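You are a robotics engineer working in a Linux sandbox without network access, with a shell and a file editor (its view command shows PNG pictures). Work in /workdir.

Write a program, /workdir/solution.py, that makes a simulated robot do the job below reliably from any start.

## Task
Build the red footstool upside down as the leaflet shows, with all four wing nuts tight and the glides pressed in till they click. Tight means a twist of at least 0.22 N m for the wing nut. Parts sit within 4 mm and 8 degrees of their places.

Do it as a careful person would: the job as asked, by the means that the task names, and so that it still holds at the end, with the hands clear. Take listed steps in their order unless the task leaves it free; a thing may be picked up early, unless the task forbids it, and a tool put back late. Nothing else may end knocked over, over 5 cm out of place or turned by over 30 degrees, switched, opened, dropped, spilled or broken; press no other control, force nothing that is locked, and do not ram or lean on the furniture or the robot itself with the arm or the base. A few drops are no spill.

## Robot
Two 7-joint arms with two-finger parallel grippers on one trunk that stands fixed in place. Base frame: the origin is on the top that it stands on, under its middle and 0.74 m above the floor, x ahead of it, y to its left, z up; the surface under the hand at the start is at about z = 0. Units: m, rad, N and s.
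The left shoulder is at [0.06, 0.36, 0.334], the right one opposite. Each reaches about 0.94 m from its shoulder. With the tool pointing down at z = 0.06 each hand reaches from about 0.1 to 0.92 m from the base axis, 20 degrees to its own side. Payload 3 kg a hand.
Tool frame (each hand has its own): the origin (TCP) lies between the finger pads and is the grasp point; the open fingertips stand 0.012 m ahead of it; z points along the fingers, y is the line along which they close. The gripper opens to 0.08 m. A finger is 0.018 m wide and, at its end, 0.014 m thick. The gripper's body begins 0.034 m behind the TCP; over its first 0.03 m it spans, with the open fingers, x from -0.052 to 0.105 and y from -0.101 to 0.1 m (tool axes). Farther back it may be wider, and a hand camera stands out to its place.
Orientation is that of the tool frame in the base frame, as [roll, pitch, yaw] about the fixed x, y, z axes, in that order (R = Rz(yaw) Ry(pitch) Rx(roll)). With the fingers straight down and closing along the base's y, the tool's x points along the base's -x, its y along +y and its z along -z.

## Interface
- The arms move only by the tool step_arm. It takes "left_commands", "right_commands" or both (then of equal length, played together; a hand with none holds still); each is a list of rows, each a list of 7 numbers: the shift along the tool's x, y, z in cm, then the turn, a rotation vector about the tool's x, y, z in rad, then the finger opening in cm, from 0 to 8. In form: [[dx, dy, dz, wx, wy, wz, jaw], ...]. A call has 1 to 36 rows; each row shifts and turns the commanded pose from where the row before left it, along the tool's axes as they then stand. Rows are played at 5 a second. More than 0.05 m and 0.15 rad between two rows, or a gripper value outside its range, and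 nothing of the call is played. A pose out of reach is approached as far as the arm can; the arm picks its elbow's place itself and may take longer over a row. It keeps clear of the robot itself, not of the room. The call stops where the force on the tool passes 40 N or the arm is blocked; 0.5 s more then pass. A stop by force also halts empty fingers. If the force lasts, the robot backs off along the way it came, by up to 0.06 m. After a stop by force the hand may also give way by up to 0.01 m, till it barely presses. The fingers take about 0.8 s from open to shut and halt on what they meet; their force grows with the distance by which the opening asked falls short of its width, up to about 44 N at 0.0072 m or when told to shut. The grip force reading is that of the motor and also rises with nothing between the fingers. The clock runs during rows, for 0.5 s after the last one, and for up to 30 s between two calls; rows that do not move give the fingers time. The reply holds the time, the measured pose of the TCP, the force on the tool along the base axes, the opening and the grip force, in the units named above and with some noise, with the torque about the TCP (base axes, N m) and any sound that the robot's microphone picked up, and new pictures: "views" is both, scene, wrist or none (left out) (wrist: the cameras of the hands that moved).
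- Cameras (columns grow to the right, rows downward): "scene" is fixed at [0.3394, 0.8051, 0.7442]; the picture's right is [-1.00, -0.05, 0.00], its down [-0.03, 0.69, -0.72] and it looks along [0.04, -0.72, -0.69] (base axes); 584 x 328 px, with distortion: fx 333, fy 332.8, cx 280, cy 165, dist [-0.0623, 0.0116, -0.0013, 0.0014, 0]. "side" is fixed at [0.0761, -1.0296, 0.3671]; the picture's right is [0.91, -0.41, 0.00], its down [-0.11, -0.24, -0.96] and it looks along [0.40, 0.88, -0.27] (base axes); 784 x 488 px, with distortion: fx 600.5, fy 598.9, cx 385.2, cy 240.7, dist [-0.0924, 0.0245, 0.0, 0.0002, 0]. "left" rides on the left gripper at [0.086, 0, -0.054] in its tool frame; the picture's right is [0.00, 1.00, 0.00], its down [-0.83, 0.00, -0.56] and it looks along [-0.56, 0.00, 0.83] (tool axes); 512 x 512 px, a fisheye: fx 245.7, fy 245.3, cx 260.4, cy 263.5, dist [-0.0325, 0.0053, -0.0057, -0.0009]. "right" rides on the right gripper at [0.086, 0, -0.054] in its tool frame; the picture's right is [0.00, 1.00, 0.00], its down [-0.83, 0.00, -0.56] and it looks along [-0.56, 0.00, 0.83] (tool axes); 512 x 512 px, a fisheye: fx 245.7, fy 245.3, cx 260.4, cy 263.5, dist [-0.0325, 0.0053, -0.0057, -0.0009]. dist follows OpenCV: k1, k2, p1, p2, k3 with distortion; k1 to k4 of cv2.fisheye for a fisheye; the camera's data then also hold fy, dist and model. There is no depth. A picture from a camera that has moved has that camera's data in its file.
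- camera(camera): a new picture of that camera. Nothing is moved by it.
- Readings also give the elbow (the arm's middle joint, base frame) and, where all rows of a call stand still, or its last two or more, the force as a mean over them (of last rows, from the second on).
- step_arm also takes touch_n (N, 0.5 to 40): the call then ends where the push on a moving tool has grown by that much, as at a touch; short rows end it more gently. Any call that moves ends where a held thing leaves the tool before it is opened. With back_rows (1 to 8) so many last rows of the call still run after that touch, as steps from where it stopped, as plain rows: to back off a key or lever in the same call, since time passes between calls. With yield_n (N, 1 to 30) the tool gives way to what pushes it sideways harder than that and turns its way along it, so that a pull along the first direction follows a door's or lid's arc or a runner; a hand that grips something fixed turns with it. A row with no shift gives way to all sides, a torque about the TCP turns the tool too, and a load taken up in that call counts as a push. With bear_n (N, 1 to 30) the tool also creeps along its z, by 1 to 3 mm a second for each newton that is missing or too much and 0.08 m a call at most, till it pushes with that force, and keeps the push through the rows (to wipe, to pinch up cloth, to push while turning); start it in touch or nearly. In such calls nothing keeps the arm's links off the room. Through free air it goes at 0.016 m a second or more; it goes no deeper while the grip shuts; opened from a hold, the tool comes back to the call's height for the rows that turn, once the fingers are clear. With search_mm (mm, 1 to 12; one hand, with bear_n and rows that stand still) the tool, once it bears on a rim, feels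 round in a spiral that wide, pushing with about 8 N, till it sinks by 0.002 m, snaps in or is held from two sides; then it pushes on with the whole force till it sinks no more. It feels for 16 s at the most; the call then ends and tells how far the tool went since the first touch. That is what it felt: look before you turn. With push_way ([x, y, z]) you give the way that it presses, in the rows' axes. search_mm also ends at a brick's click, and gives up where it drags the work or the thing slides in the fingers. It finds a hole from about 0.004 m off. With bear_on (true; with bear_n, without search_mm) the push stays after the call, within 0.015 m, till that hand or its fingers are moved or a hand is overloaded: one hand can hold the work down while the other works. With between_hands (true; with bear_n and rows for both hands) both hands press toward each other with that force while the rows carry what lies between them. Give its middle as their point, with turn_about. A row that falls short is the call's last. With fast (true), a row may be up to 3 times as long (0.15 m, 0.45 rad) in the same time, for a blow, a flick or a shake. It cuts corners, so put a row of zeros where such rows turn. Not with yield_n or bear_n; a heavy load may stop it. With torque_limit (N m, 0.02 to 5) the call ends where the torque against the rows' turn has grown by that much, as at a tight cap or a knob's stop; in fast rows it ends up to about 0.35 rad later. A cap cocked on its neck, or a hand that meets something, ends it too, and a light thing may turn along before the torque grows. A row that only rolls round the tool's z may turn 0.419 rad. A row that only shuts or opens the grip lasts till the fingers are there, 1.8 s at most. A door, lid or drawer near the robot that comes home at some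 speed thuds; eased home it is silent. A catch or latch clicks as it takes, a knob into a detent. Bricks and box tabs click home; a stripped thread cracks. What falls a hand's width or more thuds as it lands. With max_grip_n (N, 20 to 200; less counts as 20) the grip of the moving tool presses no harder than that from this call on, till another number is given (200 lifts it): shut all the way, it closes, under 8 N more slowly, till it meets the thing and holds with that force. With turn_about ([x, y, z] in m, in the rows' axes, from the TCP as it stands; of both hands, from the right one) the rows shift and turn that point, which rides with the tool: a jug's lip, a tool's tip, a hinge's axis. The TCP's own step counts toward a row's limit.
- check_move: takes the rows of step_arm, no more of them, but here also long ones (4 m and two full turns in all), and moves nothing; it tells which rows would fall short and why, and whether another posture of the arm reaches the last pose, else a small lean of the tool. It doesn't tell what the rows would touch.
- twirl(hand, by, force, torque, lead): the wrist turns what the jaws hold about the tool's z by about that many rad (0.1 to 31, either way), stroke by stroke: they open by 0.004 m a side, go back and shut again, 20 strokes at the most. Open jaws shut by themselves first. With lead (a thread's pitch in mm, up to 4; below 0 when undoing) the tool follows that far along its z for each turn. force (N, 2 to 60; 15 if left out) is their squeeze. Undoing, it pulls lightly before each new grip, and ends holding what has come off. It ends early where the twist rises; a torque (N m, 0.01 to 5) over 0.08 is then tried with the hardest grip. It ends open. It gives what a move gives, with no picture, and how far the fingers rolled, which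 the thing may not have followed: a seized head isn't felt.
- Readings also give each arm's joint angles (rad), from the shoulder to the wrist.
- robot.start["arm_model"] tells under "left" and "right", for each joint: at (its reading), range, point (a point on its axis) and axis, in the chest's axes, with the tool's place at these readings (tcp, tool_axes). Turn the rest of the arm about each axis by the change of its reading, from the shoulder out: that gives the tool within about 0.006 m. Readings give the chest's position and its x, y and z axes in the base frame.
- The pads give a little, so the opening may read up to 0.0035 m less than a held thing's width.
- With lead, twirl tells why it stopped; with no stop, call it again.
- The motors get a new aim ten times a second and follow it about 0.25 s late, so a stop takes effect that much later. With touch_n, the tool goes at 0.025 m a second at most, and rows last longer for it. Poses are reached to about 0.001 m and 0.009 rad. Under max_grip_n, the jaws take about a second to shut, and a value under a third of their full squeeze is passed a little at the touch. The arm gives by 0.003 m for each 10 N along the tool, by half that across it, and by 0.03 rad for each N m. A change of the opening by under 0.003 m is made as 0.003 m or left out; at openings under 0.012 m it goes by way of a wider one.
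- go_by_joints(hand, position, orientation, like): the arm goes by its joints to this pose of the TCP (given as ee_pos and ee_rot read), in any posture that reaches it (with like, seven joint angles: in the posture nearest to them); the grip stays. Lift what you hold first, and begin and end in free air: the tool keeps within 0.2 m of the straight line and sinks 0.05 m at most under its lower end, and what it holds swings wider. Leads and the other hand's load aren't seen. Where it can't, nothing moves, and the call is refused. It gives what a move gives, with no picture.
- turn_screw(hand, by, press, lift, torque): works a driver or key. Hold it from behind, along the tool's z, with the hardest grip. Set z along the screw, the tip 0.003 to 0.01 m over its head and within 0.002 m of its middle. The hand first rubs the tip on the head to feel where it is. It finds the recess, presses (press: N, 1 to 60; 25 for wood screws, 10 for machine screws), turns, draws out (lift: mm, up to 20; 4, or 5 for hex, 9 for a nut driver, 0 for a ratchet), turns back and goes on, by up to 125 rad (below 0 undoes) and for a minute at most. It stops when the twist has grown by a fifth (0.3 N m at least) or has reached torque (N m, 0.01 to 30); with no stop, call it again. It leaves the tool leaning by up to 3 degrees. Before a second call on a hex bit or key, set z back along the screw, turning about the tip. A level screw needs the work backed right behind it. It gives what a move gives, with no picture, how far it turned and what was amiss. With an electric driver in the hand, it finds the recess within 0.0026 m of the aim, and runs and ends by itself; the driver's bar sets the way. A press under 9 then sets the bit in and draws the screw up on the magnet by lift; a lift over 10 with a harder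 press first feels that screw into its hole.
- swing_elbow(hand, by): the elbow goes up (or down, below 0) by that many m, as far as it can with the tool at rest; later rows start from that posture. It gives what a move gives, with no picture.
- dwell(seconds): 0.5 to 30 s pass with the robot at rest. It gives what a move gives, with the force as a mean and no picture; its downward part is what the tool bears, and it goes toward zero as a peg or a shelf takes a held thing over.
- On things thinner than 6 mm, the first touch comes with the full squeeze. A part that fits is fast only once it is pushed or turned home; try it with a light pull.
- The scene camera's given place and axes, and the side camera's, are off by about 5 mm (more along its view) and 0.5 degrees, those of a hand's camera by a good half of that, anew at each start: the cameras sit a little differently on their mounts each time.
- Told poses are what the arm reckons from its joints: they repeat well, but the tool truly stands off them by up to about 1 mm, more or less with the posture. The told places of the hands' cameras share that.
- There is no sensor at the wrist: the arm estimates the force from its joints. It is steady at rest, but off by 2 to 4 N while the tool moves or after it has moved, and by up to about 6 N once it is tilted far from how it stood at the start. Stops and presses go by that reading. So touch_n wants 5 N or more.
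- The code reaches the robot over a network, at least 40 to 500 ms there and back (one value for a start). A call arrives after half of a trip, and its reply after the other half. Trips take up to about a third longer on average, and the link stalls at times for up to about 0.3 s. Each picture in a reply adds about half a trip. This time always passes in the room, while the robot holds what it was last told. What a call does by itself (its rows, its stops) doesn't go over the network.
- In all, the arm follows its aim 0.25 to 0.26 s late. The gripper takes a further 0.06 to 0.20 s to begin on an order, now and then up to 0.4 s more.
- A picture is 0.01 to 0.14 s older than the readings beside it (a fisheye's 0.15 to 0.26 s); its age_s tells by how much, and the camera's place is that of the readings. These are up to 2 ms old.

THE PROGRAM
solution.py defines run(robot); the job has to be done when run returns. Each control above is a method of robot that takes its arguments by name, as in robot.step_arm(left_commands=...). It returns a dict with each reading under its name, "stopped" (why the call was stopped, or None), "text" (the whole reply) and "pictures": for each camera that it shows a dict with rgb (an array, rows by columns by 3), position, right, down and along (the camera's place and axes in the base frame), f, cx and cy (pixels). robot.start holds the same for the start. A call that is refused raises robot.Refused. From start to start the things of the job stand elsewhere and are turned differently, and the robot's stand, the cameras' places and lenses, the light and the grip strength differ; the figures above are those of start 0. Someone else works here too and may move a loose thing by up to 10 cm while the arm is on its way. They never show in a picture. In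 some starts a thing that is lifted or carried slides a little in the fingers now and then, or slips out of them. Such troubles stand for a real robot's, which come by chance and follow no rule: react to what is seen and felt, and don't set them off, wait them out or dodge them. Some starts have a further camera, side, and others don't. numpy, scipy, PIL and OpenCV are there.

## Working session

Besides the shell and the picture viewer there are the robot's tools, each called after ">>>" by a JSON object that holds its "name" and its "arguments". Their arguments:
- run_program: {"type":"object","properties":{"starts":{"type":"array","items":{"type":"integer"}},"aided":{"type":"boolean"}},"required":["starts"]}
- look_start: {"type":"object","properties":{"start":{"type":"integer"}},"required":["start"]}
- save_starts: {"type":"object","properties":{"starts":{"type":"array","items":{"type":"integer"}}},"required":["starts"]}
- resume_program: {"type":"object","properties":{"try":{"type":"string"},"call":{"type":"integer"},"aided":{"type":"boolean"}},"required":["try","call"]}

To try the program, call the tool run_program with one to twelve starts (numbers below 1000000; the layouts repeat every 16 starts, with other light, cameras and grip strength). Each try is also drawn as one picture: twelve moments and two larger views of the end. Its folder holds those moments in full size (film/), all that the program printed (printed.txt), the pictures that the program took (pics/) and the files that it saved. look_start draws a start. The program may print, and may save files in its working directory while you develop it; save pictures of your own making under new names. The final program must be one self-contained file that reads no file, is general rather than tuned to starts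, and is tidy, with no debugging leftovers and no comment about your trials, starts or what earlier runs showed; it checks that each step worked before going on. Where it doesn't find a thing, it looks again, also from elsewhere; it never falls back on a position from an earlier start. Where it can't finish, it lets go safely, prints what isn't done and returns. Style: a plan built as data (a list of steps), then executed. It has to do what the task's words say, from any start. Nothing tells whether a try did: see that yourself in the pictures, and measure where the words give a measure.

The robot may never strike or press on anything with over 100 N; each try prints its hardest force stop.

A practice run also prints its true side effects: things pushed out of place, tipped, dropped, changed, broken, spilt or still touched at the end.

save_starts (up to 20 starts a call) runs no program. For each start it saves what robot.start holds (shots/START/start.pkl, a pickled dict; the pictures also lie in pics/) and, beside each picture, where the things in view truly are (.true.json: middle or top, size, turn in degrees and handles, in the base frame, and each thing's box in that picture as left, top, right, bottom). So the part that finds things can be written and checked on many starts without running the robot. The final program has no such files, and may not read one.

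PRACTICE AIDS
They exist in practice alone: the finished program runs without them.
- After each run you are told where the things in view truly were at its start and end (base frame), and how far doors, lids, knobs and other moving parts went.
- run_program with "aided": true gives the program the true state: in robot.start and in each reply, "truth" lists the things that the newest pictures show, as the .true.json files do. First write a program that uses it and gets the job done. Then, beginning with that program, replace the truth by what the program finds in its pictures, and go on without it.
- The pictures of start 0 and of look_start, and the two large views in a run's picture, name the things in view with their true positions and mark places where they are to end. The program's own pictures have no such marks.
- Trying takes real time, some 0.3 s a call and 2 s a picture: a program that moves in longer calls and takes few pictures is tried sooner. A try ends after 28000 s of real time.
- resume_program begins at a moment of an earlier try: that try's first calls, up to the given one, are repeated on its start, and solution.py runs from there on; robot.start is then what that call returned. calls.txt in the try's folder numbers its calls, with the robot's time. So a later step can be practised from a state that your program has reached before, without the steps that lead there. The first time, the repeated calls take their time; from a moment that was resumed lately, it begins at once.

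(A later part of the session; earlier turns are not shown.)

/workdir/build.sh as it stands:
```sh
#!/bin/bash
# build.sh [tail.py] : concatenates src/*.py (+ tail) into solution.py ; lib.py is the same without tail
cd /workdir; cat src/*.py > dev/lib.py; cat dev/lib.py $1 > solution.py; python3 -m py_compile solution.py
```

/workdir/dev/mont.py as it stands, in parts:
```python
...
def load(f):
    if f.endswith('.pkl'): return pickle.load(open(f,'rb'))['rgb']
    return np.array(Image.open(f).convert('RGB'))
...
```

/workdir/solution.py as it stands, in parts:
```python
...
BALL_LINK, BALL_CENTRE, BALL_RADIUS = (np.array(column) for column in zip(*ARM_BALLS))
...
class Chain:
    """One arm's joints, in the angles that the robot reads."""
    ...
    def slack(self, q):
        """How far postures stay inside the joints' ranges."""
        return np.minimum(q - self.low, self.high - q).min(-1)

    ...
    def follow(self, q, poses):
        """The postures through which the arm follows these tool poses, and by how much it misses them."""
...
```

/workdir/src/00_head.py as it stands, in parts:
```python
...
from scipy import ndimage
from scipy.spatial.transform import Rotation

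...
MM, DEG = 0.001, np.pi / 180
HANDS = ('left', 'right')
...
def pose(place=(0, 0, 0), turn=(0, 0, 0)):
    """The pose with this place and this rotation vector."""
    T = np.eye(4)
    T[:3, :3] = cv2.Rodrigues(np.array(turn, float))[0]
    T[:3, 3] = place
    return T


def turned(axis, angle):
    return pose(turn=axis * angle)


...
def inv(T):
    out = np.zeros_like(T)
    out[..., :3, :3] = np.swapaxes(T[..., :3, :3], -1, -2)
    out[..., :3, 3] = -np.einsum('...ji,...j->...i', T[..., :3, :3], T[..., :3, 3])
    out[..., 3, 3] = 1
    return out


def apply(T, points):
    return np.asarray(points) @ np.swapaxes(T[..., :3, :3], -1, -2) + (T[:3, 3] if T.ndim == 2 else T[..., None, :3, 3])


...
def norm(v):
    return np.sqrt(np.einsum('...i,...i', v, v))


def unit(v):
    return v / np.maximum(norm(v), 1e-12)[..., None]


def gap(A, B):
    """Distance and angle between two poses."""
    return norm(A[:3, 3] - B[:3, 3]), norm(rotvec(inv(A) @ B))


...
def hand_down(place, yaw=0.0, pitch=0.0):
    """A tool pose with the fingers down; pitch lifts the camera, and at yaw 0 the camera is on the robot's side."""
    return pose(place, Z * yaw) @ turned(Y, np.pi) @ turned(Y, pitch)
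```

View /workdir/pics/a.png

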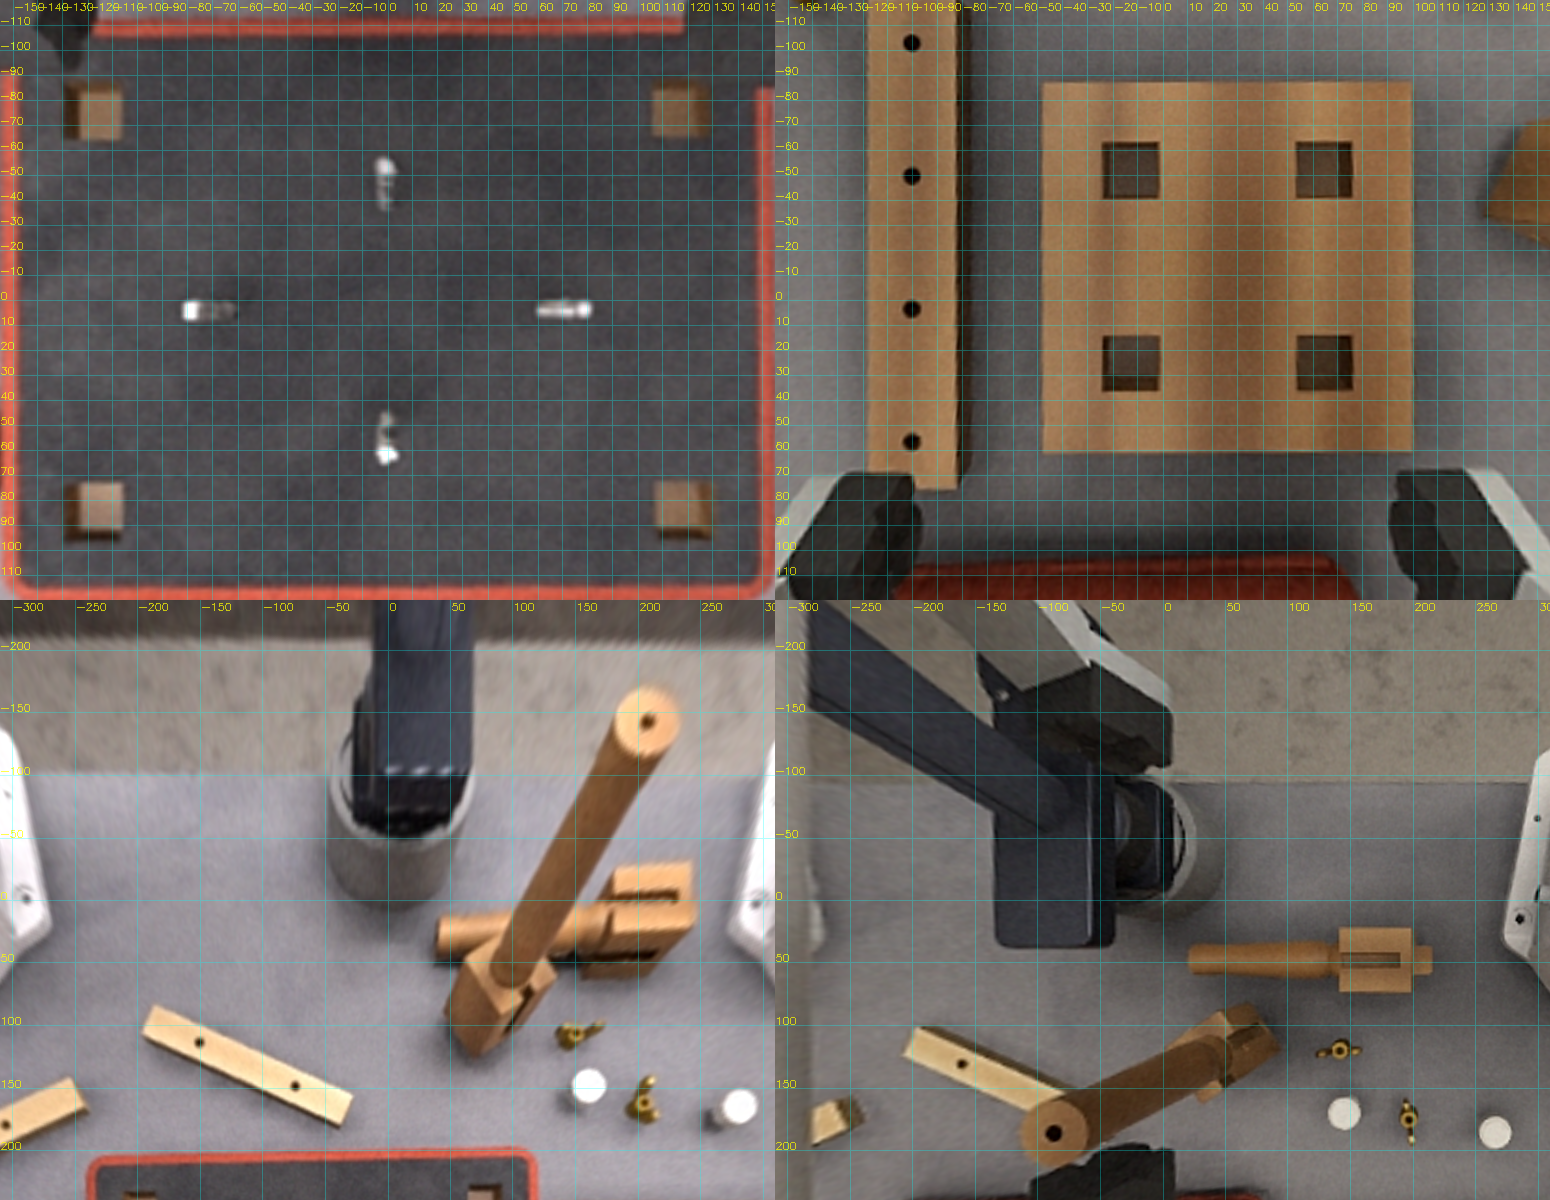

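```bash
cd /workdir; cat > src/20_shapes.py <<'EOF'


# ---------------------------------------------------------------- shapes

class Solids:
    """A union of boxes and cylinders, each given as (pose, half sizes, is a cylinder along its z)."""

    def __init__(self, pieces):
        self.pieces = list(pieces)
        self.frames = np.array([p[0] for p in self.pieces]).reshape(-1, 4, 4)
        self.half = np.array([p[1] for p in self.pieces]).reshape(-1, 3)
        self.round = np.array([p[2] for p in self.pieces], bool)
        self.into = inv(self.frames)
        signs = np.array(list(itertools.product((-1, 1), repeat=3)))
        self.corners = apply(self.frames, signs * self.half[:, None]).reshape(-1, 3)

    def __add__(self, other):
        return Solids(self.pieces + other.pieces)

    def moved(self, T):
        return Solids((T @ frame, half, is_round) for frame, half, is_round in self.pieces)

    def distance(self, points):
        """The signed distance of points from the union."""
        local = np.abs(apply(self.into, points))
        over = local - self.half[:, None]
        over[self.round, :, 0] = np.hypot(local[self.round, :, 0], local[self.round, :, 1]) - self.half[self.round, :1]
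        over[self.round, :, 1] = -1
        return (norm(np.maximum(over, 0)) + np.minimum(over.max(-1), 0)).min(0)

    def hides(self, points, eye, grow=-0.0003):
        """Which points lie behind the union, seen from the eye."""
        start = apply(self.into, points)
        way, half = apply(self.into, eye[None]) - start + 1e-12, self.half[:, None] + grow
        a, b = (-half - start) / way, (half - start) / way
        enter, leave = np.minimum(a, b).max(-1), np.maximum(a, b).min(-1)
        s, w = start[self.round, :, :2], way[self.round, :, :2]
        ww = (w * w).sum(-1)
        middle = -(s * w).sum(-1) / ww
        reach = middle ** 2 - ((s * s).sum(-1) - half[self.round, :, 0] ** 2) / ww
        reach = np.sign(reach) * np.sqrt(np.abs(reach))
        enter[self.round] = np.maximum(enter[self.round], middle - reach)
        leave[self.round] = np.minimum(leave[self.round], middle + reach)
        return ((enter < leave) & (leave > 0) & (enter < 1)).any(0)

    def surface(self, step):
        """Points on the union's surface, at most this far apart, and their normals."""
        points, normals = [], []
        for frame, half, is_round in self.pieces:
            line = [np.linspace(-h, h, int(np.ceil(2 * h / step)) + 1) for h in half]
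            faces = [(k, s) for k in ((2,) if is_round else (0, 1, 2)) for s in (-1, 1)]
            for k, s in faces:
                p = np.stack(np.meshgrid(*line[:k], [s * half[k]], *line[k + 1:]), -1).reshape(-1, 3)
                p = p[norm(p[:, :2]) < half[0]] if is_round else p
                points.append(apply(frame, p))
                normals.append(np.tile(s * frame[:3, k], (len(p), 1)))
            if is_round:
                out = np.repeat(ring(max(8, int(2 * np.pi * half[0] / step) + 1)), len(line[2]), 0)
                points.append(apply(frame, out * half[0] + np.resize(line[2], len(out))[:, None] * Z))
                normals.append(out @ frame[:3, :3].T)
        points, normals = np.concatenate(points), np.concatenate(normals)
        outside = self.distance(points + normals * 1e-4) > 0
        return points[outside], normals[outside]


def ring(count):
    angles = np.arange(count) * 2 * np.pi / count
    return np.stack([np.cos(angles), np.sin(angles), 0 * angles], 1)


def box(x, y, z, frame=np.eye(4)):
    """A box from its spans in mm; a single number stands for a width about the middle."""
    spans = np.array([s if np.ndim(s) else (-s / 2, s / 2) for s in (x, y, z)]) * MM
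    return frame @ pose(spans.mean(1)), np.abs(spans[:, 1] - spans[:, 0]) / 2, False


def rod(diameter, z, frame=np.eye(4)):
    return box(diameter, diameter, z, frame)[:2] + (True,)


def at(x=0.0, y=0.0, z=0.0):
    return pose(np.array([x, y, z]) * MM)


def line(a, b, face, flank, step=4.0):
    """Samples (point, direction, normals of the two faces that meet) along an edge given in mm."""
    a, b = np.array(a, float), np.array(b, float)
    count = max(2, round(norm(b - a) / step))
    return [((a + (b - a) * (k + 1) / (count + 1)) * MM, unit(b - a), face, flank) for k in range(count)]


def outline(corners, z, face=Z, step=4.0, drop=None):
    """The edges of a level face with its corners anticlockwise; with drop, also those of a prism down to that height."""
    corners, out = [np.array([*c, z], float) for c in corners], []
    for before, a, b in zip(corners[-1:] + corners, corners, corners[1:] + corners[:1]):
        flank, last = unit(np.cross(b - a, Z)), unit(np.cross(a - before, Z))
        out += line(a, b, face, flank, step)
        if drop is not None:
            out += line(a + (drop - z) * Z, b + (drop - z) * Z, -face, flank, step)
            out += line(a, a + (drop - z) * Z, last, flank, step)
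    return out


def rectangle(width, depth, x=0.0, y=0.0):
    return [(x + i * width / 2, y + j * depth / 2) for i, j in ((1, 1), (-1, 1), (-1, -1), (1, -1))]


def circle(diameter, z, face=Z, x=0.0, y=0.0, count=16):
    return [((out * diameter / 2 + (x, y, z)) * MM, np.cross(Z, out), face, out) for out in ring(count)]


def marking(edges):
    """These edges as the rim of a hole or a patch in their first face."""
    return [(point, way, face, face) for point, way, face, _ in edges]


def carried(edges, T):
    return [(apply(T, p), *(T[:3, :3] @ v for v in vectors)) for p, *vectors in edges]


def turning(profile, x=0.0, y=0.0, step=4.0):
    """Samples (point on the axis, radius, slope) of a turned profile of (height, diameter) in mm."""
    out = []
    for (z0, d0), (z1, d1) in zip(profile, profile[1:]):
        count = max(1, round((z1 - z0) / step))
        out += [(x * MM, y * MM, (z0 + s * (z1 - z0)) * MM, (d0 + s * (d1 - d0)) * MM / 2, (d1 - d0) / (z1 - z0) / 2)
                for s in (np.arange(count) + 0.5) / count]
    return out


class Shape:
    """A kind of thing: its solids for collisions, and its edges and turned outlines for the cameras."""

    def __init__(self, name, colour, pieces, edges=(), turned_outline=(), step=0.004):
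        self.name, self.colour, self.solids = name, colour, Solids(pieces)
        self.edges = np.array(edges, float).reshape(-1, 4, 3)
        self.lathe = np.array(turned_outline, float).reshape(-1, 5)
        self.cloud, self.normals = self.solids.surface(step)
        self.middle = (self.cloud.min(0) + self.cloud.max(0)) / 2
        self.radius = norm(self.cloud - self.middle).max()


@dataclass(eq=False)
class Body:
    shape: Shape
    T: np.ndarray
    score: float = 0.0

    @property
    def middle(self):
        return apply(self.T, self.shape.middle)


def hand_solids(opening):
    """The gripper with its camera, in the tool frame."""
    inner = opening / MM / 2
    camera = at(91, 0, -63) @ turned(Y, -34 * DEG)
    pieces = [box(47, 206, (-108, -34)), box(64, 120, (-108, -62)), box((-53, -20), 30, (-78, -41)),
              box(28, 28, 25, camera), box(60, 12, 10, at(55, 0, -82) @ turned(Y, -22 * DEG)), rod(90, (-160, -104))]
    for s in (-1, 1):
        pieces += [box(18, (s * inner, s * (inner + 14.5)), (-2, 12)),
                   box(20, (s * inner, s * (inner + 20)), (-15, -2)),
                   box(22, (s * inner, s * (inner + 27)), (-36, -15))]
    return Solids(pieces)
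EOF
cat > src/30_room.py <<'EOF'


# ---------------------------------------------------------------- clearances and paths

BASE_BALLS = np.array([(0, 0, 0.03, 0.075), (0, 0, 0.09, 0.068), (-0.08, 0, 0.03, 0.09), (0, 0, 0.15, 0.06),
                       (0, 0, 0.21, 0.06)])
HAND_BALLS = np.array([(0, -0.07, -0.07, 0.05), (0, 0, -0.07, 0.055), (0, 0.07, -0.07, 0.05), (0.085, 0, -0.065, 0.03),
                       (0, -0.04, -0.01, 0.028), (0, 0.04, -0.01, 0.028)])
FAR = 0.04          # clearances are told up to here
OWN_MARGIN = 0.012  # kept from the robot itself on top of any other margin
WALL = 0.86


class Room:
    """What one arm has to keep clear of, while the other stands still."""

    def __init__(self, arm, other, bodies):
        self.chain = arm.chain
        self.cloud = np.concatenate([apply(b.T, b.shape.cloud) for b in bodies])
        self.tree = cKDTree(self.cloud)
        frames = other.chain.frames(other.q)
        bases = [BASE_BALLS[:, :3] + a.chain.shoulder * (1, 1, 0) for a in (arm, other)]
        self.balls = np.concatenate(bases + [other.chain.balls(frames), apply(frames[7], HAND_BALLS[:, :3])])
        self.radii = np.concatenate([BASE_BALLS[:, 3], BASE_BALLS[:, 3], BALL_RADIUS, HAND_BALLS[:, 3]])

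    def around_tool(self, T, solids, table=0.0):
        """The clearance of solids that ride on the tool from things and from the table, the latter eased by table."""
        corners = apply(T, solids.corners)
        least = min(FAR, corners[:, 2].min() + table, WALL - corners[:, 0].max())
        low, high = corners.min(0) - FAR, corners.max(0) + FAR
        near = self.cloud[self.tree.query_ball_point((low + high) / 2, (high - low).max() / 2, p=np.inf,
                                                     return_sorted=False)] if low[2] < self.tree.maxes[2] else []
        if len(near):
            near = apply(inv(T), near)
            near = near[((near > solids.corners.min(0) - FAR) & (near < solids.corners.max(0) + FAR)).all(1)]
        return min(least, solids.distance(near).min()) if len(near) else least

    def around_arm(self, postures, solids):
        """The clearance of the links from things, and of the links and the tool from the robot itself."""
        frames = self.chain.frames(postures)
        balls, tools = self.chain.balls(frames), inv(frames[:, 7])
        moving, near_end, far_end = BALL_LINK > 1, BALL_LINK < 2, BALL_LINK > 3
        things = self.tree.query(balls[:, moving], distance_upper_bound=0.07 + FAR)[0]
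        things = np.minimum(things, np.minimum(balls[:, moving, 2], WALL - balls[:, moving, 0])) - BALL_RADIUS[moving]
        fixed = np.concatenate([np.broadcast_to(self.balls, (len(balls),) + self.balls.shape), balls[:, near_end]], 1)
        radii = np.concatenate([self.radii, BALL_RADIUS[near_end]])
        far = norm(balls[:, far_end, None] - fixed[:, None]) - BALL_RADIUS[far_end, None] - radii
        elbow = norm(balls[:, moving & ~far_end, None] - self.balls) - BALL_RADIUS[moving & ~far_end, None] - self.radii
        tool = solids.distance(apply(tools, fixed).reshape(-1, 3)).reshape(len(balls), -1) - radii
        own = np.minimum.reduce([far.min((1, 2)), elbow.min((1, 2)), tool.min(1)]) - OWN_MARGIN
        return np.minimum(things.min(1), own).clip(max=FAR)

    def around(self, postures, solids):
        tools = self.chain.frames(postures)[:, 7]
        return np.minimum(self.around_arm(postures, solids), [self.around_tool(T, solids) for T in tools])

    def free_between(self, a, b, solids, margins):
        """Whether the move by joints from posture a to b is one that the robot takes, and keeps its margins."""
        tools = self.chain.frames(np.linspace(a, b, 9))[:, 7]
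        length = norm(np.diff(apply(tools, solids.corners), axis=0)).sum(0).max()
        shares = np.linspace(0, 1, int(length / 0.025) + 3)
        postures = a + shares[:, None] * (b - a)
        tools = self.chain.frames(postures)[:, 7]
        places = tools[:, :3, 3]
        if norm(places - np.linspace(places[0], places[-1], len(places))).max() > 0.17 \
                or places[:, 2].min() < places[[0, -1], 2].min() - 0.04:
            return False
        need = np.minimum(margins[0] + shares * length * 0.15, margins[1] + (1 - shares) * length * 0.15).clip(max=0.025)
        if (self.around_arm(postures, solids) < need - 0.01).any():
            return False
        return all(self.around_tool(tools[k], solids) >= need[k] for k in np.argsort(np.abs(shares - 0.5)))

    def stations(self, start, goal, rng, count):
        """Postures to pass through: above the two ends, in the open, and at random."""
        out = []
        for q, other in ((start, goal), (goal, start)):
            T = self.chain.frames(q)[7]
            outward = unit((T[:3, 3] - self.chain.shoulder) * (1, 1, 0))
            stretch = 0.5 - norm((T[:3, 3] - self.chain.shoulder)[:2])
            for height, share in itertools.product((0.08, 0.17, 0.28), (0, 0.6)):
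                way = [pose((Z * height + outward * stretch * share) * s) @ T for s in np.linspace(0.2, 1, 5)]
                out.append(self.chain.follow(q, way)[0][-1])
            out += [np.append(station[:6], other[6]) for station in out[-4:]]
        out += [a + s * (b - a) for a, b in zip(out[:6], out[10:16]) for s in (0.33, 0.67)]
        for _ in range(count):
            out.append(start + rng.random() * (goal - start) + rng.normal(size=7) * (0.4, 0.4, 0.4, 0.4, 0.5, 0.5, 0.5))
        out = np.array(out)
        return out[self.chain.slack(out) > 0.03]

    def path(self, start, goal, solids, rng):
        """Postures that lead to the goal by free moves of the joints, or None."""
        ends = (self.around(np.array([start, goal]), solids) - 0.002).clip(max=0.025)
        if self.free_between(start, goal, solids, ends):
            return [goal]
        for count in (0, 60, 200):
            stations = self.stations(start, goal, rng, count)
            room = self.around(stations, solids)
            nodes = np.concatenate([[start, goal], stations[room > 0.015]])
            margins = np.concatenate([ends, (room[room > 0.015] - 0.002).clip(max=0.025)])
            cost, tried = np.abs(nodes[:, None] - nodes).max(-1) + 0.3 * norm(nodes[:, None] - nodes) + 0.7, set()
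            cost[0, 1] = cost[1, 0] = 0
            while len(tried) < 150 + 3 * count:
                length, after = dijkstra(cost, indices=1, return_predecessors=True)
                if np.isinf(length[0]):
                    break
                route = [0]
                while route[-1] != 1:
                    route.append(after[route[-1]])
                for i, j in zip(route, route[1:]):
                    if (i, j) not in tried and not self.free_between(nodes[i], nodes[j], solids, margins[[i, j]]):
                        cost[i, j] = cost[j, i] = 0
                    tried |= {(i, j), (j, i)}
                    if cost[i, j] == 0:
                        break
                else:
                    return list(nodes[route[1:]])
        return None
EOF
python3 - <<'EOF'
s=open('src/00_head.py').read()
s=s.replace("from scipy.spatial.transform","from scipy.sparse.csgraph import dijkstra\nfrom scipy.spatial import cKDTree\nfrom scipy.spatial.transform")
open('src/00_head.py','w').write(s)
EOF
cat > dev/t_survey.py <<'EOF'

import pickle, time
class A0:
    def __init__(s, robot, hand):
        s.robot, s.hand, s.chain = robot, hand, Chain(robot.start, hand); s.take(robot.start)
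    def take(s, r):
        s.q = np.array(r[s.hand + '_joint angles']); s.T = pose(r[s.hand + '_ee_pos']); s.T[:3, :3] = Rotation.from_euler('xyz', r[s.hand + '_ee_rot']).as_matrix()

UNKNOWN = Shape('unknown', None, [box((-100, 860), 1700, (230, 232)), box((600, 860), 1100, (300, 302)), box((-100, 70), 110, (0, 130)),
       rod(60, (0, 900), at(-20, 0, 100) @ turned(Y, -0.25))], step=0.02)
SURVEY = [((0.56, 0.40, 0.36), 0, 20), ((0.45, 0.10, 0.34), -80, 20), ((0.22, 0.05, 0.36), -80, 34), ((0.44, 0.12, 0.34), 80, 10), ((0.38, 0.60, 0.36), 60, 34)]
PARK = np.array([-1.0, -0.3, 0, 1.7, 0, 1.6, -0.5])

def run(robot):
    arms = [A0(robot, h) for h in HANDS]
    rng = np.random.default_rng(0); log = open('log.txt', 'w'); views = []
    def travel(a, q):
        o = arms[1 - arms.index(a)]
        t = time.process_time()
        path = Room(a, o, [Body(UNKNOWN, np.eye(4))]).path(a.q, q, hand_solids(0.08), rng)
        print('path', path and len(path), time.process_time() - t, file=log)
        for w in path:
            T = a.chain.frames(w)[7]; q0 = a.q
            r = robot.go_by_joints(hand=a.hand, position=T[:3, 3].tolist(), orientation=Rotation.from_matrix(T[:3, :3]).as_euler('xyz').tolist(), like=w.tolist())
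            a.take(r)
            print(r['time'], r['stopped'], np.abs(w - q0).max().round(2), (a.q - w).round(3), np.round(gap(a.T, T), 4), file=log)
    travel(arms[1], PARK)
    for a, side in zip(arms, (1, -1)):
        for (x, y, z), yaw, pitch in SURVEY:
            T = hand_down((x, y * side, z), yaw * DEG * side, pitch * DEG)
            Q = a.chain.postures(T, 200)
            room = Room(a, arms[1 - arms.index(a)], [Body(UNKNOWN, np.eye(4))]).around_arm(Q, hand_solids(0.08))
            cost = norm(Q - a.q) * 0.3 - 3 * a.chain.slack(Q).clip(max=0.4) - 50 * room + np.abs(Q[:, 2])
            travel(a, Q[cost.argmin()])
            r = robot.dwell(seconds=0.5); a.take(r)
            print('  dwell', np.round(gap(a.T, T), 4), a.q, file=log)
            r = robot.camera(camera=a.hand); a.take(r)
            views.append((a.hand, a.T, r['pictures'][a.hand]))
        travel(a, PARK)
    pickle.dump(views, open('survey.pkl', 'wb'))
    print(r['text'], file=log)
    log.close()
EOF
./build.sh dev/t_survey.py
cat > dev/fake.py <<'EOF'
import pickle, sys, numpy as np, importlib.util
from scipy.spatial.transform import Rotation
sp=importlib.util.spec_from_file_location('sol','/workdir/solution.py'); S=importlib.util.module_from_spec(sp); sys.modules['sol']=S; sp.loader.exec_module(S)
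class Fake:
    class Refused(Exception): pass
    def __init__(s,n): s.start=pickle.load(open(f'/workdir/shots/{n}/start.pkl','rb')); s.r=dict(s.start)
    def go_by_joints(s,hand,position,orientation,like):
        s.r={**s.r,hand+'_ee_pos':position,hand+'_ee_rot':orientation,hand+'_joint angles':like}; return s.r
    def dwell(s,seconds): return s.r
    def camera(s,camera): return s.r
if __name__=='__main__': S.run(Fake(int(sys.argv[1])))
EOF
cd /tmp; python3 /workdir/dev/fake.py 5; grep -v "^left\|^right" log.txt | cut -c1-150 | head -50
```

```text
path 1 0.013594415999999998
0.0 None 1.32 [0. 0. 0. 0. 0. 0. 0.] [0. 0.]
path 1 0.007963588000000077
0.0 None 0.66 [0. 0. 0. 0. 0. 0. 0.] [0. 0.]
  dwell [0. 0.] [-0.36380204  0.06248488  0.30178896  1.87586513 -0.03883724  1.55469963
 -0.05183548]
path 1 0.009408545999999962
0.0 None 0.82 [0. 0. 0. 0. 0. 0. 0.] [0. 0.]
  dwell [0. 0.] [ 0.45979661 -0.08804515  0.21391174  2.11937313 -0.21438845  1.37792371
 -0.65594744]
path 1 0.005054568000000037
0.0 None 0.62 [0. 0. 0. 0. 0. 0. 0.] [0. 0.]
  dwell [0. 0.] [ 1.07480648 -0.24798561  0.09125395  2.23696737 -0.11217914  1.72993234
 -0.22443889]
path 1 0.006343986000000079
0.0 None 2.01 [0. 0. 0. 0. 0. 0. 0.] [0. 0.]
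  dwell [0. 0.] [ 0.45985222 -0.33110698  0.04603515  2.42128517  0.21380065  1.00453264
  1.78926764]
path 1 0.008538079000000032
0.0 None 1.5 [0. 0. 0. 0. 0. 0. 0.] [0. 0.]
  dwell [0. 0.] [-0.6507764  -0.10486549 -0.08364532  2.08725032  0.16785553  1.72636492
  0.29337136]
path 1 0.005680464999999968
0.0 None 0.79 [0. 0. 0. 0. 0. 0. 0.] [0. 0.]
path 1 0.008520132000000014
0.0 None 0.62 [0. 0. 0. 0. 0. 0. 0.] [0. 0.]
  dwell [0. 0.] [-0.37764715  0.06283817  0.31531464  1.87575315 -0.03981524  1.55473833
 -0.05183548]
path 1 0.008459997999999969
0.0 None 0.85 [0. 0. 0. 0. 0. 0. 0.] [0. 0.]
  dwell [0. 0.] [ 0.46868369 -0.08863247  0.20463371  2.12023202 -0.2151607   1.37779934
 -0.65594744]
path 1 0.00516280899999999
0.0 None 0.61 [0. 0. 0. 0. 0. 0. 0.] [0. 0.]
  dwell [0. 0.] [ 1.07652942 -0.24907218  0.08932651  2.23810431 -0.11259304  1.72991564
 -0.22443889]
path 1 0.006374513999999998
0.0 None 2.01 [0. 0. 0. 0. 0. 0. 0.] [0. 0.]
  dwell [0. 0.] [ 0.46192556 -0.33167922  0.04332684  2.42186086  0.21281095  1.00455936
  1.78926764]
path 1 0.008421541000000032
0.0 None 1.5 [0. 0. 0. 0. 0. 0. 0.] [0. 0.]
  dwell [0. 0.] [-0.64411201 -0.10411972 -0.09065068  2.08633715  0.1671235   1.72647622
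  0.29337136]
path 1 0.005495650999999935
0.0 None 0.79 [0. 0. 0. 0. 0. 0. 0.] [0. 0.]
time: 0.0
chest position: [0.0001, 0.0002, 0.334]
chest axes: [[1.0, 0.0, 0.0], [0.0, 1.0, 0.0], [0.0, 0.0, 1.0]]
```

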